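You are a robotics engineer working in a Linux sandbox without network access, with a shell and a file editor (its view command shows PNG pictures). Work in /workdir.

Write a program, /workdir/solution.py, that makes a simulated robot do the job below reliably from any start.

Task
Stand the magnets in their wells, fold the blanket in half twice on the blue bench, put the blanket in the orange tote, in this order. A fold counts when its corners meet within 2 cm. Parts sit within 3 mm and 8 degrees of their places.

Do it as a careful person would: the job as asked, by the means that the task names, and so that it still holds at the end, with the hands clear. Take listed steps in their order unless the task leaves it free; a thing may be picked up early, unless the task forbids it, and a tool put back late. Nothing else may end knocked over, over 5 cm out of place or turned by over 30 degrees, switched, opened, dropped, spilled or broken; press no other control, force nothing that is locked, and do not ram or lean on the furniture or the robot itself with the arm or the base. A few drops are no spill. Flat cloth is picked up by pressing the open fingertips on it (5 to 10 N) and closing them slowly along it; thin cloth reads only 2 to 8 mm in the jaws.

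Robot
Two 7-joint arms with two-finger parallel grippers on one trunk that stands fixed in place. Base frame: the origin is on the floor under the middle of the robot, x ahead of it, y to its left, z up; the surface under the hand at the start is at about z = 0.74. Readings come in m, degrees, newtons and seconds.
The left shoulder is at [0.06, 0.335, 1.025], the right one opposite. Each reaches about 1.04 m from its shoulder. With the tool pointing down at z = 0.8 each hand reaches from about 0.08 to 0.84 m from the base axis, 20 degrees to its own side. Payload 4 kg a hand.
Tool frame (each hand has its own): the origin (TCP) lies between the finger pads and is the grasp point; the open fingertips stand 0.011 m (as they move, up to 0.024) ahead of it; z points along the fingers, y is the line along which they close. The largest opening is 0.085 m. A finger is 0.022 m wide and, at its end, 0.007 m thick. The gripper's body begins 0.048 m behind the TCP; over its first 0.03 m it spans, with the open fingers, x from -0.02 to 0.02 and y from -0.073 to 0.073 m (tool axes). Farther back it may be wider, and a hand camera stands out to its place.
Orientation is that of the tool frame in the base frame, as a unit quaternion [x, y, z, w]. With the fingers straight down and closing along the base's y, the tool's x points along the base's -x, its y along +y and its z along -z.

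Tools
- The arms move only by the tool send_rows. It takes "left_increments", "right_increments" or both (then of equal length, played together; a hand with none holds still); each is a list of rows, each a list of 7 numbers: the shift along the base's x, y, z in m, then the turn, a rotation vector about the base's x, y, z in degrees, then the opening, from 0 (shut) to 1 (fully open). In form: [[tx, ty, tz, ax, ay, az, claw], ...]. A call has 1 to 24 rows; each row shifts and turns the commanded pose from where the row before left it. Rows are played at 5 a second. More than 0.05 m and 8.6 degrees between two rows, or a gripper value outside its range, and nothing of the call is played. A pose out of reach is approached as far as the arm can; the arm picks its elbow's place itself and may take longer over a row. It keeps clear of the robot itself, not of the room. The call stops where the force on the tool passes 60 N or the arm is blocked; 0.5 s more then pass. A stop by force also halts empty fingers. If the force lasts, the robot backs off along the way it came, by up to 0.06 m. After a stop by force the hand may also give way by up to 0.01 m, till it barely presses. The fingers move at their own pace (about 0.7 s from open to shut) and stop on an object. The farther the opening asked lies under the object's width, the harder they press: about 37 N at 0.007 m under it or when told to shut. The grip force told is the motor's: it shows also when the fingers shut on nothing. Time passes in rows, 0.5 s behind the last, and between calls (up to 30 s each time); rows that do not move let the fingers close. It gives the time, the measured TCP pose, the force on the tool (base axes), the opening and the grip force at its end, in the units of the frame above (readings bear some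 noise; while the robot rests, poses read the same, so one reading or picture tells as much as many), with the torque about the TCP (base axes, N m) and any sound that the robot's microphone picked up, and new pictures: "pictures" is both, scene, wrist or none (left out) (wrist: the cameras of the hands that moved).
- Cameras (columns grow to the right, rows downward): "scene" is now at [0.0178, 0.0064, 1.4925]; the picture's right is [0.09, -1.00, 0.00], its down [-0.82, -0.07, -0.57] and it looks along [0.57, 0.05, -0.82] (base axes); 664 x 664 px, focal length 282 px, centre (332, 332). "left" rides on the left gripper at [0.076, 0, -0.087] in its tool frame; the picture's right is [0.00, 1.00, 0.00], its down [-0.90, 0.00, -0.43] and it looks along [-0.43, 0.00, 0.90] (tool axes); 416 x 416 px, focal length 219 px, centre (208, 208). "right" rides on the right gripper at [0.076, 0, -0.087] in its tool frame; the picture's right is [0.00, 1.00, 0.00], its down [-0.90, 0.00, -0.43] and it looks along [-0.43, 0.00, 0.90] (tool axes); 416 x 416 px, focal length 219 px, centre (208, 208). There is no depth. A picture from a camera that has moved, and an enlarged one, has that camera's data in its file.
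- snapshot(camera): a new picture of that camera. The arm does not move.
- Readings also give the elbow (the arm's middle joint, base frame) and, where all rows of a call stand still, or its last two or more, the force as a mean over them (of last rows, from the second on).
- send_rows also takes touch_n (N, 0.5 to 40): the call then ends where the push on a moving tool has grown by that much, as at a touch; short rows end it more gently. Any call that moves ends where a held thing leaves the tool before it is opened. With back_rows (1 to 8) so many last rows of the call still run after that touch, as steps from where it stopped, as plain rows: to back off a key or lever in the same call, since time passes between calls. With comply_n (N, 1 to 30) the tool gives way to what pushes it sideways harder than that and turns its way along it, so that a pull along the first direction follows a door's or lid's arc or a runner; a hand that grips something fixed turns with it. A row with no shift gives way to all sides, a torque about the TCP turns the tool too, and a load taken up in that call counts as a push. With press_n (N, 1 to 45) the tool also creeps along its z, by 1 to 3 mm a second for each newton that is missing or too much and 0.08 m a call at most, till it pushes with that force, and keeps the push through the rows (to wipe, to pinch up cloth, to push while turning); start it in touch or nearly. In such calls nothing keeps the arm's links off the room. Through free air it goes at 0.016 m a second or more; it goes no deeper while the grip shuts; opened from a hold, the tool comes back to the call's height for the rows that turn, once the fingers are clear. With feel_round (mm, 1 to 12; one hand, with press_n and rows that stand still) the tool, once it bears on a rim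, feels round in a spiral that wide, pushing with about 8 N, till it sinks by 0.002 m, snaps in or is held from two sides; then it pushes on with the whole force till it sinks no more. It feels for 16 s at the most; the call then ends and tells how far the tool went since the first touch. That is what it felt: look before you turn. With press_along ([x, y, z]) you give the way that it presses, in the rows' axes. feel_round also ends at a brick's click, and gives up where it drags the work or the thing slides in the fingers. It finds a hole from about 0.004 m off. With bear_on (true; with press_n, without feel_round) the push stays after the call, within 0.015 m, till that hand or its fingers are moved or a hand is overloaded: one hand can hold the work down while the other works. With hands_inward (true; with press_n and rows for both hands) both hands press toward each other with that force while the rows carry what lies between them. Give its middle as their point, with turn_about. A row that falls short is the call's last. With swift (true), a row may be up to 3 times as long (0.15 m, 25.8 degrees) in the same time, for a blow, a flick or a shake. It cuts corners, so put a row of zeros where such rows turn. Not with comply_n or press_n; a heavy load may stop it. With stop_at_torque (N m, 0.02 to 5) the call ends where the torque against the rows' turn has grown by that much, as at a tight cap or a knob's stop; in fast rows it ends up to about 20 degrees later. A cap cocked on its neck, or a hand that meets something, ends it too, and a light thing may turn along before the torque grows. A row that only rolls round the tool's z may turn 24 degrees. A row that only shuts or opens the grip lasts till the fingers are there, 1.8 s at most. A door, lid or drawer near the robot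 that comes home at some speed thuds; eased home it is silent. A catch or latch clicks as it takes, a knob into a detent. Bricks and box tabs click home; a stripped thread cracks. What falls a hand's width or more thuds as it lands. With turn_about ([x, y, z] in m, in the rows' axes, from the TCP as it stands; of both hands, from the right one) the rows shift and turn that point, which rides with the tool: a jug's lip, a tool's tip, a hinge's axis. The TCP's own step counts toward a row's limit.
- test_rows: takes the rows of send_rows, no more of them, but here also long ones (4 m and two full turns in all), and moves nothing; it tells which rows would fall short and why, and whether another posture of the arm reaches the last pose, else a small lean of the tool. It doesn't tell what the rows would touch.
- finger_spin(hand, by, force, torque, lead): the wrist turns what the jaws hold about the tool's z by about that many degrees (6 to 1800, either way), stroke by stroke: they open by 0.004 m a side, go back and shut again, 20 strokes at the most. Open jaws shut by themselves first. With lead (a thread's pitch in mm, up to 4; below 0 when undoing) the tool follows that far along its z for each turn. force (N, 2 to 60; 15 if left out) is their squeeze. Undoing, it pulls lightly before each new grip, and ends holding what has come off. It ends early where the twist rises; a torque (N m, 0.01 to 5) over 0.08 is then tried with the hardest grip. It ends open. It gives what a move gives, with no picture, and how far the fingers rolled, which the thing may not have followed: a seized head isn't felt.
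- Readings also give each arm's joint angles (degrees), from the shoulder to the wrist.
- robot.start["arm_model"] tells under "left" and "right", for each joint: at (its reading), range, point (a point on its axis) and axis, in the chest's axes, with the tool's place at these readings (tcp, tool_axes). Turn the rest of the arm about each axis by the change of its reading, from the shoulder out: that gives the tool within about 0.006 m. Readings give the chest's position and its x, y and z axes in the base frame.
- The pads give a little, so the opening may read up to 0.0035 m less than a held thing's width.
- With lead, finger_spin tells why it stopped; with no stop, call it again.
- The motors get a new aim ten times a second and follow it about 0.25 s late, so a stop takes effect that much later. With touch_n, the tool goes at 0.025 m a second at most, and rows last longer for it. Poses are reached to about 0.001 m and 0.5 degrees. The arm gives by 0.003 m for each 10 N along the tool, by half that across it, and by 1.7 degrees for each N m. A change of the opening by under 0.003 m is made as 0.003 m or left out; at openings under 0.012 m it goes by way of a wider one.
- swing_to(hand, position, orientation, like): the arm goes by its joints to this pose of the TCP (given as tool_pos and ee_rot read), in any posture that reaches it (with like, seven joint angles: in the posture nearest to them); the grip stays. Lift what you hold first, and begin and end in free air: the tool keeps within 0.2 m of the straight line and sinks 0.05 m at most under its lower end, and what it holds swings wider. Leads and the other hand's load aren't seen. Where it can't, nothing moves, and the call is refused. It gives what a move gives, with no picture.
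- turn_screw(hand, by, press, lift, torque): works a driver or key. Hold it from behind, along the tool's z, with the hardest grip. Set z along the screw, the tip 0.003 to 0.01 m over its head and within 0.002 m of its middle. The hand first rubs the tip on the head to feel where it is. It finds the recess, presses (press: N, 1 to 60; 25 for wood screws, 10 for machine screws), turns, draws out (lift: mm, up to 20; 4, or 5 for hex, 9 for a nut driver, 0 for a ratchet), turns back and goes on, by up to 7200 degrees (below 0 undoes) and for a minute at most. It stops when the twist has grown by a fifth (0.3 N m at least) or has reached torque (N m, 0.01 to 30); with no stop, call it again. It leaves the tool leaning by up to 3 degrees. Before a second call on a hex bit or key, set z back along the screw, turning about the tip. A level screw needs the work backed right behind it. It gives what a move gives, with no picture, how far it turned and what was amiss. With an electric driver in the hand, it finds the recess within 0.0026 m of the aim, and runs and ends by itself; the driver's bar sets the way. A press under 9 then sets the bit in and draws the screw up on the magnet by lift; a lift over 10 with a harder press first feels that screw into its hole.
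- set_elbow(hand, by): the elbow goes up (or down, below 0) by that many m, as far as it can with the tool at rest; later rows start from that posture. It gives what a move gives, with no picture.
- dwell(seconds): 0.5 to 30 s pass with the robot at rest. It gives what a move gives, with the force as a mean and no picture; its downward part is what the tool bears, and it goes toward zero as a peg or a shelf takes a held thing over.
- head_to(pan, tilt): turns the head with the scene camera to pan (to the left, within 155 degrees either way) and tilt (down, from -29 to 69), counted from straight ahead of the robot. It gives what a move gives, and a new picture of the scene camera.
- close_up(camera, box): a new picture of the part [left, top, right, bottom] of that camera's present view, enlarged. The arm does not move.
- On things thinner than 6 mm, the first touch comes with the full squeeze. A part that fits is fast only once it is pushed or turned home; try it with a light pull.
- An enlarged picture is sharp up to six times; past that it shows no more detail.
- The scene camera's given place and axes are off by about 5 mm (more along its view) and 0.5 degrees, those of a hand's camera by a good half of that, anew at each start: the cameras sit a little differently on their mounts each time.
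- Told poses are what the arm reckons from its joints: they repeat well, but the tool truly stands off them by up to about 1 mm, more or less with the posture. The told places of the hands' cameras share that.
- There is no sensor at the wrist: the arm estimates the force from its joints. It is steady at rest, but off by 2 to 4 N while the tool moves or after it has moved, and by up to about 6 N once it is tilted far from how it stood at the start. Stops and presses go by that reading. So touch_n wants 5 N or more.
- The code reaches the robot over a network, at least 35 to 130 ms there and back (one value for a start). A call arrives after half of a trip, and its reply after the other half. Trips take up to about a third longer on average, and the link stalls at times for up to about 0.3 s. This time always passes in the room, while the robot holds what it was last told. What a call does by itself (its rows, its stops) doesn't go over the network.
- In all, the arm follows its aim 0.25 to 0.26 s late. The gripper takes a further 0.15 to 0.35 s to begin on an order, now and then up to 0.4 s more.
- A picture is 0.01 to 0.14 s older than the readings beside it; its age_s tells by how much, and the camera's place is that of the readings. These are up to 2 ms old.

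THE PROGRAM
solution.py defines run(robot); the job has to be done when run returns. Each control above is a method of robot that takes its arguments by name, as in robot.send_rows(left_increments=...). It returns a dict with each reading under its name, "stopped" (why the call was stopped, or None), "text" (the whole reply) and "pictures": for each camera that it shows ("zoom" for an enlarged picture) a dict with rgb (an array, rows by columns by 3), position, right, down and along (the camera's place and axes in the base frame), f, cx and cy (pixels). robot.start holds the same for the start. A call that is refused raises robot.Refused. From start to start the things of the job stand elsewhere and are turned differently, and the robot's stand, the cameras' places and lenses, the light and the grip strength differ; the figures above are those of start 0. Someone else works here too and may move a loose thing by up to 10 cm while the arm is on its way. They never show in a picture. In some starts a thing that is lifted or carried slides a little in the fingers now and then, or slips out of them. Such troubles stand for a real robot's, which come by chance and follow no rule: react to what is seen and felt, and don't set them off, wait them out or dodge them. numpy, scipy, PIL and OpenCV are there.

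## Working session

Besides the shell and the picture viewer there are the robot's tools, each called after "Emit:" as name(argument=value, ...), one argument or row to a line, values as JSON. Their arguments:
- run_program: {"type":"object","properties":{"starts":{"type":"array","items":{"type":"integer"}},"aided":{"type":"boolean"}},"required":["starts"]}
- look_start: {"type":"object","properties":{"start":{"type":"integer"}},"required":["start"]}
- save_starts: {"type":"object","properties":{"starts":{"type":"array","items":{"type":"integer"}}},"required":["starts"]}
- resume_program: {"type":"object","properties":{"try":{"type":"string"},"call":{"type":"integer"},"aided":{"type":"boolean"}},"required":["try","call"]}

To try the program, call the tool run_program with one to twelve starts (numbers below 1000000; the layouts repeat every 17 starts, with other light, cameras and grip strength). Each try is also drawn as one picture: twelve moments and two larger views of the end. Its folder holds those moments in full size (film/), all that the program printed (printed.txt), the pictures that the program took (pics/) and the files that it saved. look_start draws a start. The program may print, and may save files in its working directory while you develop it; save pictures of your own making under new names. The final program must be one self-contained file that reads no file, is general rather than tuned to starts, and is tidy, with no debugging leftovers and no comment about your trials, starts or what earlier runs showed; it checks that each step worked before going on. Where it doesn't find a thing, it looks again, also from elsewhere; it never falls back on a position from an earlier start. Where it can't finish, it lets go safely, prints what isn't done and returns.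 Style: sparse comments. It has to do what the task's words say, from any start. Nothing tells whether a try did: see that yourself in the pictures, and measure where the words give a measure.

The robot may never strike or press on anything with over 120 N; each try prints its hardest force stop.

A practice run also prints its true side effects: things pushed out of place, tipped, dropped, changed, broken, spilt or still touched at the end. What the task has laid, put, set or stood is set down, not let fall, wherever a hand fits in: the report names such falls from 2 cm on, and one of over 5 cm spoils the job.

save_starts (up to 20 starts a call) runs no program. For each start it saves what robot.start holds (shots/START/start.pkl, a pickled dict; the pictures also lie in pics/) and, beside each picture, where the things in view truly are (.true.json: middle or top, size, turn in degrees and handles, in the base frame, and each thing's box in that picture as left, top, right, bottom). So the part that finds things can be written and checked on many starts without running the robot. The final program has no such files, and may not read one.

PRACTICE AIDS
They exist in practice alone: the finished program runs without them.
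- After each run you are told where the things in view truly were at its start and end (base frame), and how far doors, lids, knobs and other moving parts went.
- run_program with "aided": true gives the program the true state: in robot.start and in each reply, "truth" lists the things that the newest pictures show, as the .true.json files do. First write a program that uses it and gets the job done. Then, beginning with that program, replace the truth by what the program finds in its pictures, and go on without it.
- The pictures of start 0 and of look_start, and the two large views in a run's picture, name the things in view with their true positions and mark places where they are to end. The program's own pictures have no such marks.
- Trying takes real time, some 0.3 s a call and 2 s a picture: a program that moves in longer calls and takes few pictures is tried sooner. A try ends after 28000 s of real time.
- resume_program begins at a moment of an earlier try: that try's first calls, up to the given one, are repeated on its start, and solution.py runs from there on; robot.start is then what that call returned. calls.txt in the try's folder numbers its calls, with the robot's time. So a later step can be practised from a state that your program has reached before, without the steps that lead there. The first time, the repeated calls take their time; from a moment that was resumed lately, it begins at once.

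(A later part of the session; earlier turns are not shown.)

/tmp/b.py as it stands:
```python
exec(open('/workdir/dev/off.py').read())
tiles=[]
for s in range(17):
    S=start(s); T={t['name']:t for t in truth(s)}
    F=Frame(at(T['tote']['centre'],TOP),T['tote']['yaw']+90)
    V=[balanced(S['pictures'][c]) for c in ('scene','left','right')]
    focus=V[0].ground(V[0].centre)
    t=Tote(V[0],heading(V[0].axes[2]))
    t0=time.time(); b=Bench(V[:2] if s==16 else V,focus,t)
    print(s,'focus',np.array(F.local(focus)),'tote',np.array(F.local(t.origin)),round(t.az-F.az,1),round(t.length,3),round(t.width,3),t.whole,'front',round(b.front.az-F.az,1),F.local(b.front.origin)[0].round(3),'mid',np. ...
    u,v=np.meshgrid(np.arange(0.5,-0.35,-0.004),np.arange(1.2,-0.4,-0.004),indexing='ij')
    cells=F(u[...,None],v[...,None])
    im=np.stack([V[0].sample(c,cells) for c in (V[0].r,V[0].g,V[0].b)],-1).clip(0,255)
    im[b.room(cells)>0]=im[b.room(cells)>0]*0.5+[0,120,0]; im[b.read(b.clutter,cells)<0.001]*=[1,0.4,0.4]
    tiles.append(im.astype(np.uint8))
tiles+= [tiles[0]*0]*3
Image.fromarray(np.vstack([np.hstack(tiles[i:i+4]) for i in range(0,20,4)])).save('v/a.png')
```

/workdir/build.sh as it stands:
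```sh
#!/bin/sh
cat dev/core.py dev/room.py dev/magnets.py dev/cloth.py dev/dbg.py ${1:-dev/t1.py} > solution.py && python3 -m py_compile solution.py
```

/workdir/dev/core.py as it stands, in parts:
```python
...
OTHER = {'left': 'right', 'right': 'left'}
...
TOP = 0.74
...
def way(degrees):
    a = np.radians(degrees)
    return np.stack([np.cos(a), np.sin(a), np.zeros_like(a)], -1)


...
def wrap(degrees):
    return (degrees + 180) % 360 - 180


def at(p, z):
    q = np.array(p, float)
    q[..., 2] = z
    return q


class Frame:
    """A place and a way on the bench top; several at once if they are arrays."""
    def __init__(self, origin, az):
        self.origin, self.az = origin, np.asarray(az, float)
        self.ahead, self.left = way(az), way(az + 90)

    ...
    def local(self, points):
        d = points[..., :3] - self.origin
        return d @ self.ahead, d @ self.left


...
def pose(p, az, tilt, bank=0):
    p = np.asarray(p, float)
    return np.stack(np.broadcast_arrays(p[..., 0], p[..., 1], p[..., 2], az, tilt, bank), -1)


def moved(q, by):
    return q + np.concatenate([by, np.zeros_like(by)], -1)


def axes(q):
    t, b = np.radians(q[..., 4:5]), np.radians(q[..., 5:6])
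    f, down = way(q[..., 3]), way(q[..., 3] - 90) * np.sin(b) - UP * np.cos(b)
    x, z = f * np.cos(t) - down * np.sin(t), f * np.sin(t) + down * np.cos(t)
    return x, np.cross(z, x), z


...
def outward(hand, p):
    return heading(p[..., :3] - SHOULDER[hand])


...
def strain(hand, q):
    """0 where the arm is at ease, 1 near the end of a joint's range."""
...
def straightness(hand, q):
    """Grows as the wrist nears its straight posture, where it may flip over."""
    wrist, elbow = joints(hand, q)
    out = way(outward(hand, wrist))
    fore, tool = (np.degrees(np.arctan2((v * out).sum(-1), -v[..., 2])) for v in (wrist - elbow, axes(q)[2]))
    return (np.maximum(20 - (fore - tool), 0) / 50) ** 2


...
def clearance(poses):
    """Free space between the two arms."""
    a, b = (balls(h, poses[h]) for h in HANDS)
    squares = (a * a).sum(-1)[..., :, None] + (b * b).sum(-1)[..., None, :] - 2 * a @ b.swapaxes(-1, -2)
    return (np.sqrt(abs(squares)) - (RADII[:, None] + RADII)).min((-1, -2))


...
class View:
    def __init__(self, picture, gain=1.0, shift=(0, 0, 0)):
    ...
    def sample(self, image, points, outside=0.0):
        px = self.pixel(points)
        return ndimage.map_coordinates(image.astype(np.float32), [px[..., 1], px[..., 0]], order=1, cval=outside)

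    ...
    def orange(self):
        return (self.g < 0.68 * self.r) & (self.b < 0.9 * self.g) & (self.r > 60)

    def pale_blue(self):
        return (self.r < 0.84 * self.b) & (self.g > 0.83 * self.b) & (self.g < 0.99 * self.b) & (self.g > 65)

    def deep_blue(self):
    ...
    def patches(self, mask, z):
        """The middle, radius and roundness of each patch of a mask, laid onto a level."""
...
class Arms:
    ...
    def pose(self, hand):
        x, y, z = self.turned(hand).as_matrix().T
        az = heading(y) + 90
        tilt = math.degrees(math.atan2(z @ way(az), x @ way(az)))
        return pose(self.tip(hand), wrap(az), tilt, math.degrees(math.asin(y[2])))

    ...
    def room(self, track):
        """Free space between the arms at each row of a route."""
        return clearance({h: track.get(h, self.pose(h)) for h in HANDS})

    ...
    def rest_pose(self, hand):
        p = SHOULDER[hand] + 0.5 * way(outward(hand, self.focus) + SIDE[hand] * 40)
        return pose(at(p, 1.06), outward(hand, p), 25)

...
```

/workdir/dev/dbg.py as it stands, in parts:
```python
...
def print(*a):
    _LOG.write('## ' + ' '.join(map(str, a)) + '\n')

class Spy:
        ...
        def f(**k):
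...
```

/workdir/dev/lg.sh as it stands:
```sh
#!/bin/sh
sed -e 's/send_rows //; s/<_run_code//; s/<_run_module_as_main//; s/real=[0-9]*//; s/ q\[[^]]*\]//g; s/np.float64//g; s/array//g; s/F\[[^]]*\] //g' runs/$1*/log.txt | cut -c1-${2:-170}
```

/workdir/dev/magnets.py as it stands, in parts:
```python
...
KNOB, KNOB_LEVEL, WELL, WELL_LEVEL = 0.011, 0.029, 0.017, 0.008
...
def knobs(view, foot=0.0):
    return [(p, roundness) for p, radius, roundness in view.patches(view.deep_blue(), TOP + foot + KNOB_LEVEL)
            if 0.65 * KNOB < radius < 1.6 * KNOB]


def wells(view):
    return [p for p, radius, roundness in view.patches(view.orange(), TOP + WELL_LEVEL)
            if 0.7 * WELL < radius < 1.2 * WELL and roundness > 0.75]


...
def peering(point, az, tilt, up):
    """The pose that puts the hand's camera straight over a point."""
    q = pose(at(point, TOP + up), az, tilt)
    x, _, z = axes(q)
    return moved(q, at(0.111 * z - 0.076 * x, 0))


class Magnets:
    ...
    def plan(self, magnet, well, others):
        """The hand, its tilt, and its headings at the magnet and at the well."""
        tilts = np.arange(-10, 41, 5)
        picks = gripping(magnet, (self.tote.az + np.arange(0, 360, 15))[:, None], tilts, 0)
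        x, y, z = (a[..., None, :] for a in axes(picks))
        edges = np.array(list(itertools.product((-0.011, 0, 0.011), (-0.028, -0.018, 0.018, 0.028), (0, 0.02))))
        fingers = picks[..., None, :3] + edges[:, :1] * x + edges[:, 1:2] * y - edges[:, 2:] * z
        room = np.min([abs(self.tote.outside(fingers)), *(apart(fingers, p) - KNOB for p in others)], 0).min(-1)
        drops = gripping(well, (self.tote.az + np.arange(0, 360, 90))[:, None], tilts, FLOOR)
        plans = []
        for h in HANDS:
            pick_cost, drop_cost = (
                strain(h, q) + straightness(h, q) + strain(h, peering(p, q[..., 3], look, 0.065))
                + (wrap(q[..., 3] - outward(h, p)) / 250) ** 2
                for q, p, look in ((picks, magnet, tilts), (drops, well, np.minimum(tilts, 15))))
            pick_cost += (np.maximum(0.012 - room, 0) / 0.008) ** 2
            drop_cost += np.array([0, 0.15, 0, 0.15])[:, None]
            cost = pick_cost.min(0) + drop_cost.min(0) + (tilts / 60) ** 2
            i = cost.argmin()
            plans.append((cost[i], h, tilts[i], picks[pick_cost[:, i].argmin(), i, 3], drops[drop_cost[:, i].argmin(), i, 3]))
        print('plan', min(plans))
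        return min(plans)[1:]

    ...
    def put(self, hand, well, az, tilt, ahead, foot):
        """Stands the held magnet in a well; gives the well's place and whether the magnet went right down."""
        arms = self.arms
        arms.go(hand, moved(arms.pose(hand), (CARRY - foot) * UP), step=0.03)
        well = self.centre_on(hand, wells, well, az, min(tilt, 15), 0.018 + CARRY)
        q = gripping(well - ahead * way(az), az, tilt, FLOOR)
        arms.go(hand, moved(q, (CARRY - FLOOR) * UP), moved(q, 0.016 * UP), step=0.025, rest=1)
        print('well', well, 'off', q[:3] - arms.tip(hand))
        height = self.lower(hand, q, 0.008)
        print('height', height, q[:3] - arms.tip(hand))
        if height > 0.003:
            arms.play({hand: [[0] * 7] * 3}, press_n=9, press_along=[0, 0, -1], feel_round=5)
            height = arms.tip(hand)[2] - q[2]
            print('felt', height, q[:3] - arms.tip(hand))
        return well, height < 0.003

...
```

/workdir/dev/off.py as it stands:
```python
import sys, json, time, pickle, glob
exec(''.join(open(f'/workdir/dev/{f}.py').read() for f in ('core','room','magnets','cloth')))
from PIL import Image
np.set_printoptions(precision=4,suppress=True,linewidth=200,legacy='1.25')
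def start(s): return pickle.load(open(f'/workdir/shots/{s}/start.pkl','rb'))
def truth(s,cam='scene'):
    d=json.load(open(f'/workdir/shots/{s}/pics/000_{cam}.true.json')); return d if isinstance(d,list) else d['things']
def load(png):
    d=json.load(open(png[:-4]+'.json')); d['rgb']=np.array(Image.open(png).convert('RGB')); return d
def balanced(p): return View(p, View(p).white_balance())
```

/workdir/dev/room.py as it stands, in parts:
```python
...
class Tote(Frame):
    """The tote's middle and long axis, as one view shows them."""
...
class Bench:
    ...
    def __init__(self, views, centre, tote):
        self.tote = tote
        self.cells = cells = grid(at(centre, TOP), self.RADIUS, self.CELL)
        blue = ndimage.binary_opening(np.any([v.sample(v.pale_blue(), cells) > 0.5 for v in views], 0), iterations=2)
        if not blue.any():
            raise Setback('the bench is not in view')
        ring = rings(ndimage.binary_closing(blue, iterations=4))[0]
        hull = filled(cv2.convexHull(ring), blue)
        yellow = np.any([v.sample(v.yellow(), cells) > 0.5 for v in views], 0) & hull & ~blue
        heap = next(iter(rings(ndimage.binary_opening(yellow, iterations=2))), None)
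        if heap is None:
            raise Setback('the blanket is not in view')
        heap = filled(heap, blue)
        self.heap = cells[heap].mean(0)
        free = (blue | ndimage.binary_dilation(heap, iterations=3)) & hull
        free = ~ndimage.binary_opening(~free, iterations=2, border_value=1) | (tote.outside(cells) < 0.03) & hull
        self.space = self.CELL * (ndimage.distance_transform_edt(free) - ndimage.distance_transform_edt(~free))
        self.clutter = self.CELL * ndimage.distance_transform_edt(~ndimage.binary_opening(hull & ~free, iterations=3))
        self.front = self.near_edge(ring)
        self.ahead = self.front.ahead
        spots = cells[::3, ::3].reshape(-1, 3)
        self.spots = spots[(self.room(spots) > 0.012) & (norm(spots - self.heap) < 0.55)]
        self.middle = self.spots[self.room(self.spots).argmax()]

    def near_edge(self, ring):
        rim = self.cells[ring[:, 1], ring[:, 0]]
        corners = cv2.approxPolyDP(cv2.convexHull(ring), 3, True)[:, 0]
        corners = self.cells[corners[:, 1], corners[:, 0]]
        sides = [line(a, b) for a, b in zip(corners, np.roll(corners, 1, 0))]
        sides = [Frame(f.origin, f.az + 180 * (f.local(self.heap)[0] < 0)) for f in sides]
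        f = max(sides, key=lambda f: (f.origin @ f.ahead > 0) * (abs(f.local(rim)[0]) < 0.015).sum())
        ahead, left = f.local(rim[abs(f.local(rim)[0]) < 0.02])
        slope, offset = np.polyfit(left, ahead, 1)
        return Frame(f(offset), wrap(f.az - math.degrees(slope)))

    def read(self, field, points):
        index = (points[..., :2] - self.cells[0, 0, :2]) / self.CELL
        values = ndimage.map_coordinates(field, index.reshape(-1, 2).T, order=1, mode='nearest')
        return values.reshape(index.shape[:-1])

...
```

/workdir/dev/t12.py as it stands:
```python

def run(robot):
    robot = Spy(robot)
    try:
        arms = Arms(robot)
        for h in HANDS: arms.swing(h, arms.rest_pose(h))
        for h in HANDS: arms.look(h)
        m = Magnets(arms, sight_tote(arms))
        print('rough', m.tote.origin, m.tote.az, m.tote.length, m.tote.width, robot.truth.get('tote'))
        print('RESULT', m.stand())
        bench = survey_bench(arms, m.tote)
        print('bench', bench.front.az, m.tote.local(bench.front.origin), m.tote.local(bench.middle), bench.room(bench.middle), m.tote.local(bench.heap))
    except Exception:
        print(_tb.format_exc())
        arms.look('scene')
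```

View /workdir/v/a.png

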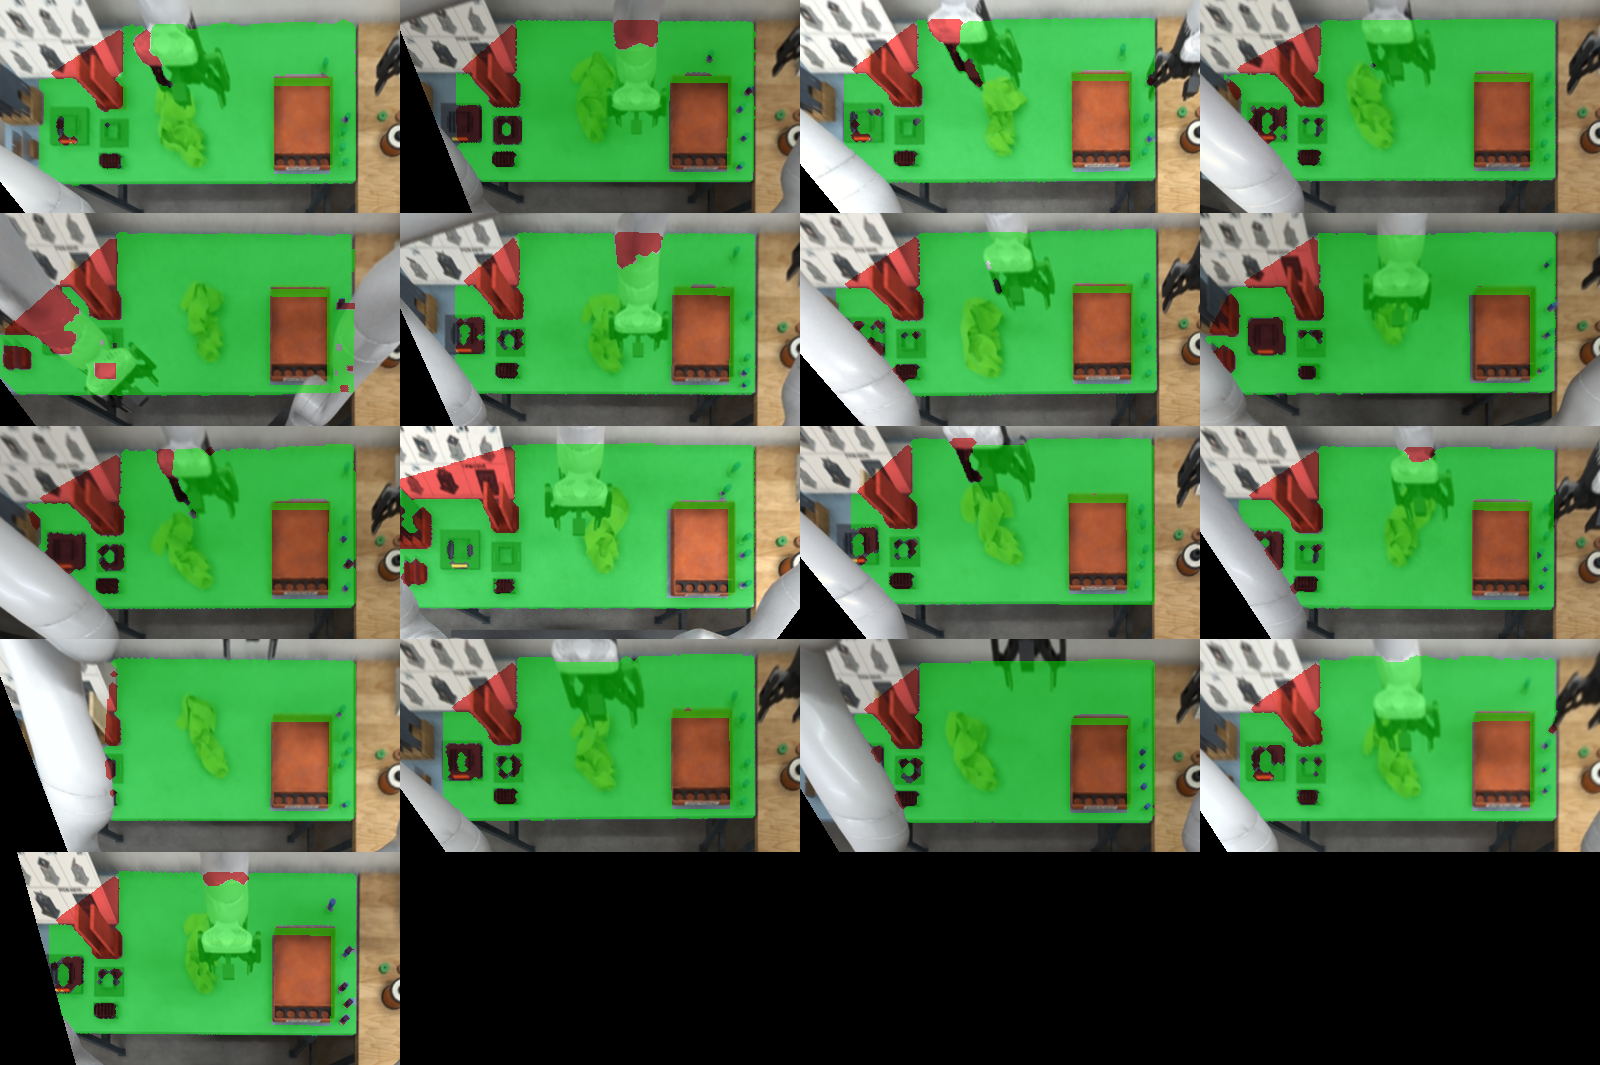

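```bash
cd /workdir; cat > /tmp/p.py <<'E'
exec(open('/workdir/dev/off.py').read())
for s in (0,2,3,6,9,13,15):
    S=start(s); T={t['name']:t for t in truth(s)}
    F=Frame(at(T['tote']['centre'],TOP),T['tote']['yaw']+90)
    u,v=np.meshgrid(np.arange(0.5,-0.35,-0.004),np.arange(1.2,-0.4,-0.004),indexing='ij')
    cells=F(u[...,None],v[...,None])
    for cam in ('scene','left'):
        V=balanced(S['pictures'][cam]); r,g,b=(V.sample(c,cells,1) for c in (V.r,V.g,V.b))
        pb=V.sample(V.pale_blue(),cells)>0.9
        ref=np.median(V.g[V.pale_blue()])
        plate=((abs(u+0.02)<0.045)&(abs(v-0.745)<0.045)|(abs(u-0.0)<0.06)&(abs(v-0.92)<0.06))&(r>5)
        free=pb&(u>-0.19)&(u<0.4)&(v>0.14)&(v<0.69)
        if plate.sum()>50: print(s,cam,int(ref),'plate',np.percentile(g[plate]/ref,[25,50,75,90]).round(2),np.percentile((r/b)[plate],[25,50,75]).round(2),'free',np.percentile(g[free]/ref,[0.5,2,5,20]).round(2))
E
python3 /tmp/p.py
```

```text
0 scene 154 plate [0.43 0.51 0.57 0.59] [0.76 0.8  0.81] free [0.6  0.73 0.83 0.97]
0 left 167 plate [0.45 0.5  0.53 0.54] [0.77 0.8  0.82] free [0.6  0.84 0.91 0.96]
2 scene 169 plate [0.45 0.51 0.56 0.68] [0.75 0.8  0.82] free [0.59 0.78 0.9  0.97]
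3 scene 132 plate [0.45 0.52 0.58 0.74] [0.78 0.81 0.83] free [0.65 0.76 0.85 0.95]
6 scene 146 plate [0.46 0.54 0.7  1.25] [0.78 0.82 0.86] free [0.59 0.76 0.86 0.96]
9 scene 165 plate [0.5  0.57 0.63 0.84] [0.73 0.79 0.81] free [0.65 0.8  0.84 0.9 ]
9 left 198 plate [0.43 0.52 0.58 0.68] [0.71 0.75 0.78] free [0.62 0.77 0.81 0.87]
13 scene 129 plate [0.47 0.53 0.59 0.74] [0.77 0.82 0.84] free [0.71 0.82 0.9  0.97]
13 left 168 plate [0.51 0.56 0.58 0.62] [0.77 0.8  0.84] free [0.7  0.82 0.88 0.92]
15 scene 149 plate [0.44 0.5  0.55 0.63] [0.8  0.82 0.83] free [0.69 0.81 0.86 0.93]
15 left 171 plate [0.44 0.52 0.53 0.62] [0.74 0.78 0.83] free [0.7  0.83 0.87 0.93]
```

```bash
cd /workdir; python3 - <<'E'
s=open('dev/core.py').read()
s=s.replace('''        return (self.r < 0.84 * self.b) & (self.g > 0.83 * self.b) & (self.g < 0.99 * self.b) & (self.g > 65)
''','''        tinted = (self.r < 0.84 * self.b) & (self.g > 0.83 * self.b) & (self.g < 0.99 * self.b) & (self.g > 65)
        return tinted & (self.g > 0.68 * np.median(self.g[tinted])) if tinted.any() else tinted
''')
open('dev/core.py','w').write(s)
s=open('dev/room.py').read()
s=s.replace("self.space = self.CELL * (ndimage.distance_transform_edt(free) - ndimage.distance_transform_edt(~free))","self.space = self.CELL * (ndimage.distance_transform_edt(free) - ndimage.distance_transform_edt(~free) - 2)")
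s=s.replace("return Frame(f(offset), wrap(f.az - math.degrees(slope)))","return Frame(f(offset + 2 * self.CELL), wrap(f.az - math.degrees(slope)))")
s=s.replace("iterations=3)) & hull","iterations=4)) & hull")
open('dev/room.py','w').write(s)
E
python3 /tmp/b.py | cut -c1-170 | head -8
cat > /tmp/q.py <<'E'
exec(open('/workdir/dev/off.py').read())
for s in (0,1,4,7,9,14):
    T=truth(s); t=[x for x in T if x['name']=='tote'][0]
    tote=Tote.__new__(Tote); Frame.__init__(tote,at(t['centre'],TOP),t['yaw']+90); tote.length,tote.width=0.35,0.232
    M=[np.array(x['centre']) for x in T+truth(s,'right') if x['name']=='magnet']; M=list({tuple(m):m for m in M}.values())
    m=Magnets(None,tote); print(s,tote.az)
    for p in M:
        print('   ',np.array(tote.local(p)),end=' '); m.plan(p,tote(-0.1455,0.087 if p[0]<0.7 else -0.087),[q for q in M if q is not p])
v=balanced(load('runs/003_start0/pics/000_right.png')); print(knobs(v),wells(v)); t=Tote(v,0); print(t.origin,t.az,t.length,t.width,t.whole)
v=balanced(load('runs/003_start0/pics/013_right.png')); print(knobs(v,0.004),list(v.patches(v.orange(),0.748)))
E
python3 /tmp/q.py; ./build.sh dev/t12.py
```

```text
0 focus [-0.0781  0.167 ] tote [-0.0177 -0.0058] 0.2 0.354 0.226 True front 0.4 -0.22 mid [0.0119 0.332 ] 0.225 heap [-0.0072  0.4865] 0.07
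1 focus [0.0714 0.1016] tote [-0.009   0.0081] -0.2 0.357 0.232 True front -0.0 -0.213 mid [0.0564 0.4316] 0.261 heap [0.1256 0.4209] 0.08
2 focus [-0.1107  0.1485] tote [-0.0029 -0.0017] 0.4 0.362 0.229 True front 0.4 -0.211 mid [-0.0057  0.3285] 0.21 heap [0.0459 0.3919] 0.08
3 focus [0.1044 0.2296] tote [-0.0031 -0.0058] 0.1 0.357 0.226 True front 0.4 -0.207 mid [0.0894 0.3946] 0.287 heap [0.071  0.5256] 0.07
4 focus [0.0433 0.1549] tote [-0.0093  0.0073] -0.2 0.354 0.228 True front 0.5 -0.211 mid [0.107  0.4094] 0.288 heap [0.078  0.3828] 0.07
5 focus [0.0301 0.1027] tote [-0.0067 -0.0006] -0.4 0.358 0.232 True front -0.2 -0.209 mid [0.0451 0.4327] 0.252 heap [0.0256 0.3902] 0.07
6 focus [-0.0007  0.1797] tote [-0.0001 -0.0062] 0.3 0.364 0.231 True front 0.7 -0.209 mid [-0.0157  0.3147] 0.198 heap [0.0062 0.4775] 0.07
7 focus [0.0331 0.4871] tote [-0.0017  0.0038] 0.1 0.354 0.24 True front 0.3 -0.206 mid [0.0781 0.4121] 0.28 heap [0.1422 0.4353] 0.07
0 0.0
    [-0.155 -0.165] plan (0.02913510624042772, 'right', -5, 15.0, 0.0)
    [-0.096 -0.155] plan (0.03798832308948831, 'right', 0, 0.0, 0.0)
    [-0.035 -0.16 ] plan (0.02202597728869344, 'right', 0, 0.0, 0.0)
    [ 0.022 -0.174] plan (0.021672613941550605, 'right', 0, 0.0, 0.0)
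    [ 0.233 -0.087] plan (0.5100069453690428, 'right', 30, 15.0, 90.0)
1 0.0
    [ 0.055 -0.157] plan (0.10473560971602051, 'right', -10, 0.0, 0.0)
    [-0.168 -0.155] plan (0.36223185620850096, 'left', 30, 285.0, 0.0)
    [-0.056 -0.172] plan (0.10327559264627545, 'right', -10, 345.0, 0.0)
    [ 0.126 -0.186] plan (0.15034244163235722, 'right', -10, 300.0, 0.0)
    [ 0.26  -0.038] plan (0.5355831734291933, 'right', 15, 0.0, 270.0)
4 -45.0
    [-0.14   -0.1485] plan (2.30523135125811, 'right', 15, 30.0, 225.0)
    [-0.1245 -0.2051] plan (1.5994238551477706, 'right', 25, 195.0, 225.0)
    [-0.0445 -0.1648] plan (1.5586834676182184, 'right', 20, 225.0, 225.0)
    [-0.1937 -0.1824] plan (2.158132215944201, 'right', 25, 0.0, 225.0)
    [ 0.1188 -0.1598] plan (1.510517506957036, 'right', 20, -30.0, 225.0)
7 0.0
    [-0.137 -0.154] plan (0.45513994163417504, 'right', -10, 300.0, 270.0)
    [-0.07  -0.165] plan (0.4503666423888872, 'right', -10, 330.0, 270.0)
    [ 0.001 -0.175] plan (0.4497538707522069, 'right', -10, 330.0, 270.0)
    [ 0.106 -0.184] plan (0.5014987590831098, 'right', 5, 330.0, 90.0)
    [ 0.27 -0.17] plan (0.6849352275457516, 'right', 25, 345.0, 270.0)
9 0.0
    [ 0.044 -0.167] plan (1.1060307339469657, 'right', -10, 330.0, 0.0)
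    [-0.134 -0.167] plan (1.1058329748263045, 'right', -10, 315.0, 0.0)
    [ 0.312 -0.124] plan (1.0484485070627965, 'right', 20, 330.0, 0.0)
    [-0.019 -0.164] plan (1.1053708252878045, 'right', -10, 315.0, 0.0)
    [ 0.227 -0.089] plan (1.1531952011938182, 'right', 10, 330.0, 90.0)
14 0.0
    [-0.174 -0.183] plan (0.02442570982080297, 'right', -5, 345.0, 0.0)
    [-0.094 -0.169] plan (0.01184423692929925, 'right', 0, 0.0, 0.0)
    [-0.01  -0.165] plan (0.011617788345955846, 'right', 0, 0.0, 0.0)
    [ 0.046 -0.167] plan (0.011582423435935013, 'right', 0, 0.0, 0.0)
    [ 0.156 -0.177] plan (0.34110390883666175, 'right', 15, 0.0, 90.0)
[(array([ 0.4641, -0.2817,  0.769 ]), 0.9492236334167032), (array([ 0.5221, -0.2713,  0.769 ]), 0.9707814966777852), (array([ 0.5822, -0.2762,  0.769 ]), 0.8412106159137452), (array([ 0.6376, -0.2899,  0.769 ]), 0.8252903965788282), (array([ 0.8445, -0.2034,  0.769 ]), 0.6012895882864595), (array([ 1.1792, -0.8532,  0.769 ]), 0.5456005436751502)] [array([ 0.472, -0.161,  0.748]), array([ 0.4721, -0.117 ,  0.748 ]), array([ 0.4717, -0.0734,  0.748 ]), array([ 0.4716, -0.0294,  0.748 ])]
[ 0.6139 -0.121   0.74  ] 0.24875319004058838 0.34276309609413147 0.23099014163017273 True
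[(array([ 0.4609, -0.2736,  0.773 ]), 0.6757213183937729), (array([ 0.4728, -0.1164,  0.773 ]), 0.9356061687857814), (array([ 0.5742, -0.2682,  0.773 ]), 0.5819397039982911)] [(array([ 0.5872, -0.1178,  0.748 ]), 0.1085341243549236, 0.5870916964042485), (array([ 0.4717, -0.0298,  0.748 ]), 0.015912990706989504, 0.9284865166698667), (array([ 0.472 , -0.0733,  0.748 ]), 0.016489988454639684, 0.9510592890557095), (array([ 0.473 , -0.2043,  0.748 ]), 0.01569986278355141, 0.9459472092315016), (array([ 0.4728, -0.1607,  0.748 ]), 0.016241791301257365, 0.9590439244581079), (array([0.704 , 0.0082, 0.748 ]), 0.007862496162107692, 0.45370687239706287), (array([ 0.7137, -0.1892,  0.748 ]), 0.0010162310917181303, 1.0)]
```

```bash
cd /workdir; python3 - <<'E'
s=open('dev/magnets.py').read()
s=s.replace('''    return [p for p, radius, roundness in view.patches(view.orange(), TOP + WELL_LEVEL)
''','''    floors = view.orange() & (view.r > 0.62 * ndimage.maximum_filter(view.r, 5))
    return [p for p, radius, roundness in view.patches(floors, TOP + WELL_LEVEL)
''')
s=s.replace('''    """The pose that puts the hand's camera straight over a point."""
    q = pose(at(point, TOP + up), az, tilt)
    x, _, z = axes(q)
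    return moved(q, at(0.111 * z - 0.076 * x, 0))
''','''    """A pose from which the hand's camera looks steeply down on a point, past the fingers."""
    q = pose(at(point, TOP + up), az, np.minimum(tilt, 30))
    x, _, z = axes(q)
    slant = np.radians(np.clip(0, q[..., 4:5] - 15, q[..., 4:5] + 5))
    return moved(q, at(0.111 * z - 0.076 * x, 0) - 0.16 * np.tan(slant) * way(q[..., 3]))
''')
s=s.replace("tilts = np.arange(-10, 41, 5)","tilts = np.arange(-25, 41, 5)")
s=s.replace('''                strain(h, q) + straightness(h, q) + strain(h, peering(p, q[..., 3], look, 0.065))
                + (wrap(q[..., 3] - outward(h, p)) / 250) ** 2
                for q, p, look in ((picks, magnet, tilts), (drops, well, np.minimum(tilts, 15))))
''','''                strain(h, q) + straightness(h, q) + strain(h, peering(p, q[..., 3], tilts, 0.07))
                + (wrap(q[..., 3] - outward(h, p)) / 250) ** 2
                + 5 * (clearance({h: q, OTHER[h]: self.arms.rest_pose(OTHER[h])}) < 0.08)
                for q, p in ((picks, magnet), (drops, well)))
''')
s=s.replace("min(tilt, 15)","tilt")
open('dev/magnets.py','w').write(s)
E
sed -i 's/m=Magnets(None,tote)/A=Arms.__new__(Arms); A.focus=tote(0.05,0.16); m=Magnets(A,tote)/' /tmp/q.py; python3 /tmp/q.py | cut -c1-400; ./build.sh dev/t12.py
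```

```text
0 0.0
    [-0.155 -0.165] plan (0.027014865200622476, 'right', 0, 0.0, 0.0)
    [-0.096 -0.155] plan (0.03798832308948831, 'right', 0, 0.0, 0.0)
    [-0.035 -0.16 ] plan (0.02202597728869344, 'right', 0, 0.0, 0.0)
    [ 0.022 -0.174] plan (0.021672613941550605, 'right', 0, 0.0, 0.0)
    [ 0.233 -0.087] plan (0.5108258181242652, 'right', 30, 15.0, 90.0)
1 0.0
    [ 0.055 -0.157] plan (0.05186348371406053, 'right', -10, 0.0, 0.0)
    [-0.168 -0.155] plan (0.14221101800508243, 'right', -20, 0.0, 0.0)
    [-0.056 -0.172] plan (0.05040346664431546, 'right', -10, 345.0, 0.0)
    [ 0.126 -0.186] plan (0.09747031563039725, 'right', -10, 300.0, 0.0)
    [ 0.26  -0.038] plan (0.5320332262229505, 'right', 15, 0.0, 270.0)
4 -45.0
    [-0.14   -0.1485] plan (0.23897879397854807, 'right', -25, 240.0, -45.0)
    [-0.1245 -0.2051] plan (0.20042845593045303, 'right', -25, 270.0, -45.0)
    [-0.0445 -0.1648] plan (0.20012114189434185, 'right', -25, 285.0, -45.0)
    [-0.1937 -0.1824] plan (0.20007587132510884, 'right', -25, 270.0, -45.0)
    [ 0.1188 -0.1598] plan (0.2484562063873067, 'right', -25, -15.0, -45.0)
7 0.0
    [-0.137 -0.154] plan (0.09187105208178184, 'right', -15, 300.0, 0.0)
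    [-0.07  -0.165] plan (0.08709775283649393, 'right', -15, 330.0, 0.0)
    [ 0.001 -0.175] plan (0.09450253914387834, 'right', -15, 315.0, 0.0)
    [ 0.106 -0.184] plan (0.3129493282171323, 'right', -20, 75.0, 0.0)
    [ 0.27 -0.17] plan (0.7734331833852713, 'right', 25, 345.0, 270.0)
9 0.0
    [ 0.044 -0.167] plan (0.23983188064415184, 'right', -20, 30.0, 0.0)
    [-0.134 -0.167] plan (0.16784282376341392, 'right', -20, 315.0, 0.0)
    [ 0.312 -0.124] plan (1.1861346921562683, 'right', 20, 330.0, 0.0)
    [-0.019 -0.164] plan (0.16812043920958447, 'right', -20, 315.0, 0.0)
    [ 0.227 -0.089] plan (0.6484080268096146, 'right', -25, 90.0, 0.0)
14 0.0
    [-0.174 -0.183] plan (0.022043061669698685, 'right', -5, 345.0, 0.0)
    [-0.094 -0.169] plan (0.01184423692929925, 'right', 0, 0.0, 0.0)
    [-0.01  -0.165] plan (0.011617788345955846, 'right', 0, 0.0, 0.0)
    [ 0.046 -0.167] plan (0.011582423435935013, 'right', 0, 0.0, 0.0)
    [ 0.156 -0.177] plan (0.34110390883666175, 'right', 15, 0.0, 90.0)
[(array([ 0.4641, -0.2817,  0.769 ]), 0.9492236334167032), (array([ 0.5221, -0.2713,  0.769 ]), 0.9707814966777852), (array([ 0.5822, -0.2762,  0.769 ]), 0.8412106159137452), (array([ 0.6376, -0.2899,  0.769 ]), 0.8252903965788282), (array([ 0.8445, -0.2034,  0.769 ]), 0.6012895882864595), (array([ 1.1792, -0.8532,  0.769 ]), 0.5456005436751502)] [array([ 0.4717, -0.1616,  0.748 ]), array([ 0.4717
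[ 0.6139 -0.121   0.74  ] 0.24875319004058838 0.34276309609413147 0.23099014163017273 True
[(array([ 0.4609, -0.2736,  0.773 ]), 0.6757213183937729), (array([ 0.4728, -0.1164,  0.773 ]), 0.9356061687857814), (array([ 0.5742, -0.2682,  0.773 ]), 0.5819397039982911)] [(array([ 0.5872, -0.1178,  0.748 ]), 0.1085341243549236, 0.5870916964042485), (array([ 0.4717, -0.0298,  0.748 ]), 0.015912990706989504, 0.9284865166698667), (array([ 0.472 , -0.0733,  0.748 ]), 0.016489988454639684, 0.95105
```

Emit:
run_program(
  starts=[0,4,9,18],
  aided=true,
)

```text
start 0: the program ran to its end; ended at 218 s after 118 calls; force stops 0; side effects: none; picture: runs/038_start0/film.png
truly, at the start (base frame, m): magnet middle [0.465, -0.28, 0.757], turned -68.0 degrees; magnet middle [0.524, -0.27, 0.757], turned -90.0 degrees; magnet middle [0.585, -0.275, 0.757], turned -85.0 degrees; magnet middle [0.642, -0.289, 0.757], turned -78.0 degrees; magnet middle [0.853, -0.202, 0.757], turned 141.0 degrees; blanket middle [0.613, 0.373, 0.76], its own corners [[0.459, 0.328, 0.741], [0.58, 0.3, 0.741], [0.656, 0.43, 0.741], [0.667, 0.32, 0.741]], 25% lying open; orange tote top [0.647, -0.115, 0.744], turned -90.0 degrees; small wire spool middle [0.55, -0.478, 0.769], turned -90.0 degrees; spool washer middle [0.66, -0.435, 0.745], turned -90.0 degrees; tote middle [0.62, -0.115, 0.756], turned -90.0 degrees; brake disc middle [0.66, -0.51, 0.745], turned -90.0 degrees; brake spring middle [0.71, -0.575, 0.75], turned -90.0 degrees
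truly, at the end (base frame, m): magnet middle [0.475, -0.026, 0.761], turned -65.0 degrees; magnet middle [0.475, -0.07, 0.761], turned -90.0 degrees; magnet middle [0.474, -0.113, 0.761], turned -81.0 degrees; magnet middle [0.474, -0.157, 0.761], turned -81.0 degrees; magnet middle [0.473, -0.201, 0.761], turned -144.0 degrees; blanket middle [0.613, 0.373, 0.76], its own corners [[0.459, 0.328, 0.741], [0.58, 0.3, 0.741], [0.656, 0.43, 0.741], [0.667, 0.32, 0.741]], 25% lying open; blue bench top [0.725, 0.384, 0.74], turned 90.0 degrees; orange tote top [0.647, -0.114, 0.744], turned -90.0 degrees; small wire spool middle [0.55, -0.478, 0.769], turned -90.0 degrees; spool washer middle [0.66, -0.435, 0.745], turned -90.0 degrees; brake disc middle [0.66, -0.51, 0.745], turned -90.0 degrees; firebrick liner middle [0.74, 0.624, 0.803], turned -90.0 degrees; fire grate middle [0.48, 0.65, 0.752], turned 0.0 degrees; tote middle [0.62, -0.114, 0.756], turned -90.0 degrees; flue top middle [0.6, 0.647, 0.75], turned -90.0 degrees; firebrick liner middle [0.74, 0.676, 0.803], turned -90.0 degrees

start 4: the program ran to its end; ended at 234 s after 123 calls; force stops 0; side effects: none; picture: runs/038_start4/film.png
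truly, at the start (base frame, m): magnet middle [0.118, -0.632, 0.757], turned -135.0 degrees; magnet middle [0.089, -0.683, 0.757], turned 15.0 degrees; magnet middle [0.174, -0.711, 0.757], turned -128.0 degrees; magnet middle [0.056, -0.618, 0.757], turned 143.0 degrees; magnet middle [0.293, -0.823, 0.757], turned 54.0 degrees; blanket middle [0.622, -0.399, 0.764], its own corners [[0.52, -0.291, 0.741], [0.562, -0.413, 0.741], [0.712, -0.373, 0.751], [0.617, -0.429, 0.775]], 20% lying open; blue bench top [0.749, -0.347, 0.74], turned 45.0 degrees; orange tote top [0.341, -0.645, 0.744], turned -135.0 degrees; small wire spool middle [0.015, -0.833, 0.769], turned -135.0 degrees; spool washer middle [0.124, -0.88, 0.745], turned -135.0 degrees; tote middle [0.322, -0.626, 0.756], turned -135.0 degrees; brake disc middle [0.071, -0.933, 0.745], turned -135.0 degrees
truly, at the end (base frame, m): magnet middle [0.28, -0.462, 0.761], turned -59.0 degrees; magnet middle [0.218, -0.523, 0.761], turned 59.0 degrees; magnet middle [0.187, -0.555, 0.761], turned -98.0 degrees; magnet middle [0.249, -0.493, 0.761], turned -172.0 degrees; magnet middle [0.156, -0.585, 0.761], turned 24.0 degrees; blanket middle [0.622, -0.399, 0.764], its own corners [[0.52, -0.291, 0.741], [0.562, -0.413, 0.741], [0.712, -0.373, 0.751], [0.617, -0.429, 0.775]], 20% lying open; blue bench top [0.749, -0.347, 0.74], turned 45.0 degrees; orange tote top [0.34, -0.645, 0.744], turned -135.0 degrees; spool washer middle [0.124, -0.88, 0.745], turned -135.0 degrees; tote middle [0.321, -0.626, 0.756], turned -135.0 degrees; small wire spool middle [0.015, -0.833, 0.769], turned -135.0 degrees; brake disc middle [0.071, -0.933, 0.745], turned -135.0 degrees; fire grate middle [0.764, 0.014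, 0.752], turned -45.0 degrees; brake spring middle [0.06, -1.015, 0.75], turned -135.0 degrees

start 9: the program ran to its end; ended at 129 s after 67 calls; force stops 0; side effects: none; picture: runs/038_start9/film.png
truly, at the start (base frame, m): magnet middle [0.514, -0.682, 0.757], turned -70.0 degrees; magnet middle [0.336, -0.682, 0.757], turned 54.0 degrees; magnet middle [0.782, -0.639, 0.757], turned -75.0 degrees; magnet middle [0.451, -0.679, 0.757], turned 142.0 degrees; magnet middle [0.697, -0.604, 0.757], turned -121.0 degrees; blanket middle [0.542, -0.132, 0.761], its own corners [[0.39, -0.113, 0.741], [0.503, -0.157, 0.741], [0.607, -0.084, 0.741], [0.527, -0.178, 0.744]], 23% lying open; blue bench top [0.575, -0.016, 0.74], turned 90.0 degrees; orange tote top [0.497, -0.515, 0.744], turned -90.0 degrees; tote middle [0.47, -0.515, 0.756], turned -90.0 degrees; fire grate middle [0.33, 0.25, 0.752], turned 0.0 degrees; spool washer middle [0.51, -0.835, 0.745], turned -90.0 degrees; flue top middle [0.45, 0.247, 0.75], turned -90.0 degrees; firebrick liner middle [0.59, 0.224, 0.803], turned -90.0 degrees; small wire spool middle [0.4, -0.878, 0.769], turned -90.0 degrees; firebrick liner middle [0.59, 0.276, 0.803], turned -90.0 degrees; brake disc middle [0.51, -0.91, 0.745], turned -90.0 degrees
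truly, at the end (base frame, m): magnet middle [0.325, -0.561, 0.761], turned -40.0 degrees; magnet middle [0.325, -0.473, 0.761], turned 100.0 degrees; magnet middle [0.782, -0.639, 0.757], turned -75.0 degrees; magnet middle [0.325, -0.517, 0.761], turned -173.0 degrees; magnet middle [0.325, -0.604, 0.761], turned -91.0 degrees; blanket middle [0.542, -0.132, 0.761], its own corners [[0.39, -0.113, 0.741], [0.503, -0.157, 0.741], [0.607, -0.084, 0.741], [0.527, -0.178, 0.744]], 23% lying open; blue bench top [0.575, -0.016, 0.74], turned 90.0 degrees; orange tote top [0.497, -0.516, 0.744], turned -90.0 degrees; firebrick liner middle [0.59, 0.276, 0.803], turned -90.0 degrees; firebrick liner middle [0.59, 0.224, 0.803], turned -90.0 degrees; window plate middle [0.55, 0.556, 0.801], turned 0.0 degrees; leaflet middle [0.774, 0.425, 0.873], turned -90.0 degrees; burner foot plate middle [0.475, 0.425, 0.746], turned -90.0 degrees; plain plate middle [0.55, 0.592, 0.801], turned 0.0 degrees; liner comb middle [0.59, 0.25, 0.752], turned -90.0 degrees; tote middle [0.47, -0.516, 0.756], turned -90.0 degrees

start 18: the program ran to its end; ended at 318 s after 152 calls; force stops 0; side effects: none; picture: runs/038_start18/film.png
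truly, at the start (base frame, m): magnet middle [0.575, -0.422, 0.757], turned 58.0 degrees; magnet middle [0.352, -0.42, 0.757], turned 84.0 degrees; magnet middle [0.464, -0.437, 0.757], turned -59.0 degrees; magnet middle [0.646, -0.451, 0.757], turned -143.0 degrees; magnet middle [0.78, -0.303, 0.757], turned -150.0 degrees; blanket middle [0.621, 0.149, 0.76], its own corners [[0.463, 0.176, 0.741], [0.582, 0.106, 0.741], [0.682, 0.225, 0.746], [0.626, 0.102, 0.741]], 23% lying open; blue bench top [0.625, 0.234, 0.74], turned 90.0 degrees; orange tote top [0.548, -0.265, 0.744], turned -90.0 degrees; tote middle [0.52, -0.265, 0.756], turned -90.0 degrees; small wire spool middle [0.45, -0.628, 0.769], turned -90.0 degrees; spool washer middle [0.56, -0.585, 0.745], turned -90.0 degrees
truly, at the end (base frame, m): magnet middle [0.39, -0.257, 0.761], turned 136.0 degrees; magnet middle [0.393, -0.17, 0.761], turned 81.0 degrees; magnet middle [0.391, -0.213, 0.761], turned -44.0 degrees; magnet middle [0.388, -0.302, 0.761], turned -68.0 degrees; magnet middle [0.386, -0.345, 0.761], turned 120.0 degrees; blanket middle [0.621, 0.149, 0.76], its own corners [[0.463, 0.176, 0.741], [0.582, 0.106, 0.741], [0.682, 0.225, 0.746], [0.626, 0.102, 0.741]], 23% lying open; blue bench top [0.625, 0.234, 0.74], turned 90.0 degrees; orange tote top [0.562, -0.264, 0.744], turned -92.0 degrees; firebrick liner middle [0.64, 0.474, 0.803], turned -90.0 degrees; small wire spool middle [0.45, -0.628, 0.769], turned -90.0 degrees; spool washer middle [0.56, -0.585, 0.745], turned -90.0 degrees; firebrick liner middle [0.64, 0.526, 0.803], turned -90.0 degrees; brake disc middle [0.56, -0.66, 0.745], turned -90.0 degrees; flue top middle [0.5, 0.497, 0.75], turned -90.0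 degrees; liner comb middle [0.64, 0.5, 0.752], turned -90.0 degrees; brake spring middle [0.61, -0.725, 0.75], turned -90.0 degrees
```

```bash
cd /workdir; sh dev/lg.sh 038_start0 230 | grep -v '^     c' | head -90
```

```text
[1] swing_to swing t=8.1   | l [0.553 0.418 1.06 ] gap 0.0852 g0.1
[2] swing_to swing t=16.3   | r [ 0.56  -0.346  1.06 ] gap 0.0852 g0.1
[3] snapshot look t=None  left
## shift left None [1.014 1.    0.972]
[4] snapshot look t=None  right
## shift right None [0.994 1.    1.012]
[5] snapshot look<sight_tote t=None  scene
## rough [ 0.602 -0.121  0.74 ] -0.016296386718742895 0.35385292768478394 0.22544889152050018 {'name': 'tote', 'centre': [0.62, -0.115, 0.756], 'size': [0.232, 0.35, 0.032], 'yaw': -90.0, 'tilt': 0, 'foot_top_z': [0.74, 0.772]}
[6] reach<survey_tote<survey t=18.9   | l [0.553 0.418 1.06 ] gap 0.0852 g0.0 | r [ 0.481 -0.168  1.04 ] gap 0.0852 g0.1
[7] snapshot look<survey_tote<survey t=None  right
## shift right None [0.994 1.    1.012]
## tote [ 0.619 -0.115  0.74 ] 0.433259814977653 0.34225791692733765 0.22720983624458313 True
## survey [[-0.145  0.09 ]
 [-0.145  0.045]
 [-0.145  0.001]
 [-0.146 -0.043]
 [-0.145 -0.087]] [[ 0.845 -0.199  0.773]
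 [ 0.64  -0.285  0.773]
 [ 0.584 -0.272  0.773]
 [ 0.525 -0.268  0.773]
 [ 0.467 -0.279  0.773]] [0.371 0.185 0.13  0.083 0.076]
## plan ((0.024639365927709843), 'right', np.int64(0), (0.433259814977653), (0.433259814977653))
[8] reach<calibrate<move t=21.8   | l [0.553 0.418 1.06 ] gap 0.0852 g0.1 | r [ 0.671 -0.124  0.839] gap 0.0852 g0.1
[9] snapshot look<calibrate<move t=None  right
## shift right None [0.994 1.    1.012]
[10] reach<calibrate<move t=24.4   | l [0.553 0.418 1.06 ] gap 0.0852 g0.0 | r [0.693 0.119 0.841] gap 0.0852 g0.1
[11] snapshot look<calibrate<move t=None  right
## shift right [ 0.001  0.001 -0.001] [0.994 1.    1.012]
[12] reach<move<stand t=28.4   | l [0.553 0.418 1.06 ] gap 0.0852 g0.1 | r [ 0.389 -0.279  0.879] gap 0.0852 g0.0
[13] view_from<centre_on<take t=30.2  right | r [ 0.391 -0.279  0.82 ] gap 0.0356 g0.0
## knob [ 0.465 -0.28   0.769] [-0.001 -0.001 -0.004]
[14] take<move<stand t=32.0   | r [ 0.465 -0.28   0.78 ] gap 0.0356 g0.1
[15] take<move<stand t=33.6   | r [ 0.465 -0.279  0.758] gap 0.0356 g0.1
[16] grip<take<move t=35.0   | r [ 0.465 -0.28   0.758] gap 0.0216 g37.0
## miss [ 0. -0. -0.] 0.0216
[17] put<move<stand t=36.7   | r [ 0.465 -0.28   0.806] gap 0.0216 g36.9
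[18] view_from<centre_on<put t=39.3  right | r [ 0.397 -0.026  0.805] gap 0.0216 g37.0
[19] put<move<stand t=41.7   | r [ 0.476 -0.028  0.778] gap 0.0216 g36.8
## well [ 0.475 -0.027  0.748] off [-0.001  0.001 -0.016]
[20] lower<put<move t=44.9   | r [ 0.475 -0.028  0.762] gap 0.0216 g37.0
     > stopped in row 13 (right hand): the force on the tool changed by as much as was asked; the commanded pose now lies on the row's line, as far along as the tool got
## height 0.0003000959997120356 [-0.  0. -0.]
[21] grip<release<move t=45.9   | r [ 0.476 -0.029  0.763] gap 0.0308 g0.1
[22] rise<release<move t=47.0   | r [ 0.476 -0.027  0.801] gap 0.0312 g0.1
[23] view_from<move<stand t=48.9  right | r [ 0.399 -0.028  0.819] gap 0.0312 g0.1
## seated True [0.    0.002 0.025]
[24] reach<survey_tote<survey t=51.7   | l [0.553 0.418 1.06 ] gap 0.0852 g0.1 | r [ 0.498 -0.162  1.04 ] gap 0.0852 g0.1
[25] snapshot look<survey_tote<survey t=None  right
## tote [ 0.619 -0.115  0.74 ] 0.11345344781876321 0.34379637241363525 0.22780705988407135 True
## survey [[-0.145  0.09 ]
 [-0.145  0.045]
 [-0.145  0.001]
 [-0.146 -0.043]
 [-0.145 -0.087]] [[ 0.846 -0.2    0.773]
 [ 0.641 -0.287  0.773]
 [ 0.585 -0.274  0.773]
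 [ 0.473 -0.025  0.773]
 [ 0.525 -0.271  0.773]] [0.373 0.187 0.133 0.    0.085]
## plan ((0.017898293633914937), 'right', np.int64(0), (0.11345344781876321), (0.11345344781876321))
[26] reach<move<stand t=54.1   | l [0.553 0.418 1.06 ] gap 0.0852 g0.0 | r [ 0.448 -0.271  0.879] gap 0.0852 g0.0
[27] view_from<centre_on<take t=55.9  right | r [ 0.449 -0.27   0.82 ] gap 0.0364 g0.0
## knob [ 0.524 -0.27   0.769] [-0.001  0.001 -0.004]
[28] take<move<stand t=57.7   | r [ 0.524 -0.27   0.78 ] gap 0.0364 g0.3
[29] take<move<stand t=59.3   | r [ 0.524 -0.27   0.758] gap 0.0364 g0.1
[30] grip<take<move t=60.5   | r [ 0.524 -0.27   0.758] gap 0.022 g36.3
## miss [ 0.  0. -0.] 0.022
[31] put<move<stand t=62.1   | r [ 0.524 -0.27   0.806] gap 0.022 g36.3
[32] view_from<centre_on<put t=64.8  right | r [ 0.397 -0.07   0.805] gap 0.022 g36.9
[33] put<move<stand t=67.2   | r [ 0.475 -0.07   0.778] gap 0.022 g37.0
## well [ 0.475 -0.07   0.748] off [-0.001  0.    -0.016]
[34] lower<put<move t=70.1   | r [ 0.475 -0.069  0.763] gap 0.022 g36.6
     > stopped in row 11 (right hand): the force on the tool changed by as much as was asked; the commanded pose now lies on the row's line, as far along as the tool got
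## height 0.0012000479999040303 [-0.001 -0.    -0.001]
[35] grip<release<move t=71.3   | r [ 0.475 -0.07   0.763] gap 0.0312 g0.0
[36] rise<release<move t=72.3   | r [ 0.475 -0.069  0.8  ] gap 0.0312 g0.0
[37] view_from<move<stand t=74.1  right | r [ 0.398 -0.071  0.82 ] gap 0.0312 g0.0
## seated True [ 0.001 -0.     0.025]
[38] reach<survey_tote<survey t=76.5   | l [0.553 0.418 1.06 ] gap 0.0852 g0.1 | r [ 0.498 -0.163  1.04 ] gap 0.0852 g0.1
[39] snapshot look<survey_tote<survey t=None  right
## tote [ 0.619 -0.115  0.74 ] 0.06240599602461572 0.3436850905418396 0.22765730321407318 True
## survey [[-0.145  0.09 ]
 [-0.145  0.045]
 [-0.145  0.001]
 [-0.146 -0.043]
 [-0.145 -0.087]] [[ 0.846 -0.2    0.773]
 [ 0.64  -0.288  0.773]
 [ 0.585 -0.274  0.773]
 [ 0.473 -0.025  0.773]
 [ 0.473 -0.069  0.773]] [0.373 0.188 0.133 0.001 0.001]
## plan ((0.013298739141230568), 'right', np.int64(0), (0.06240599602461572), (0.06240599602461572))
```

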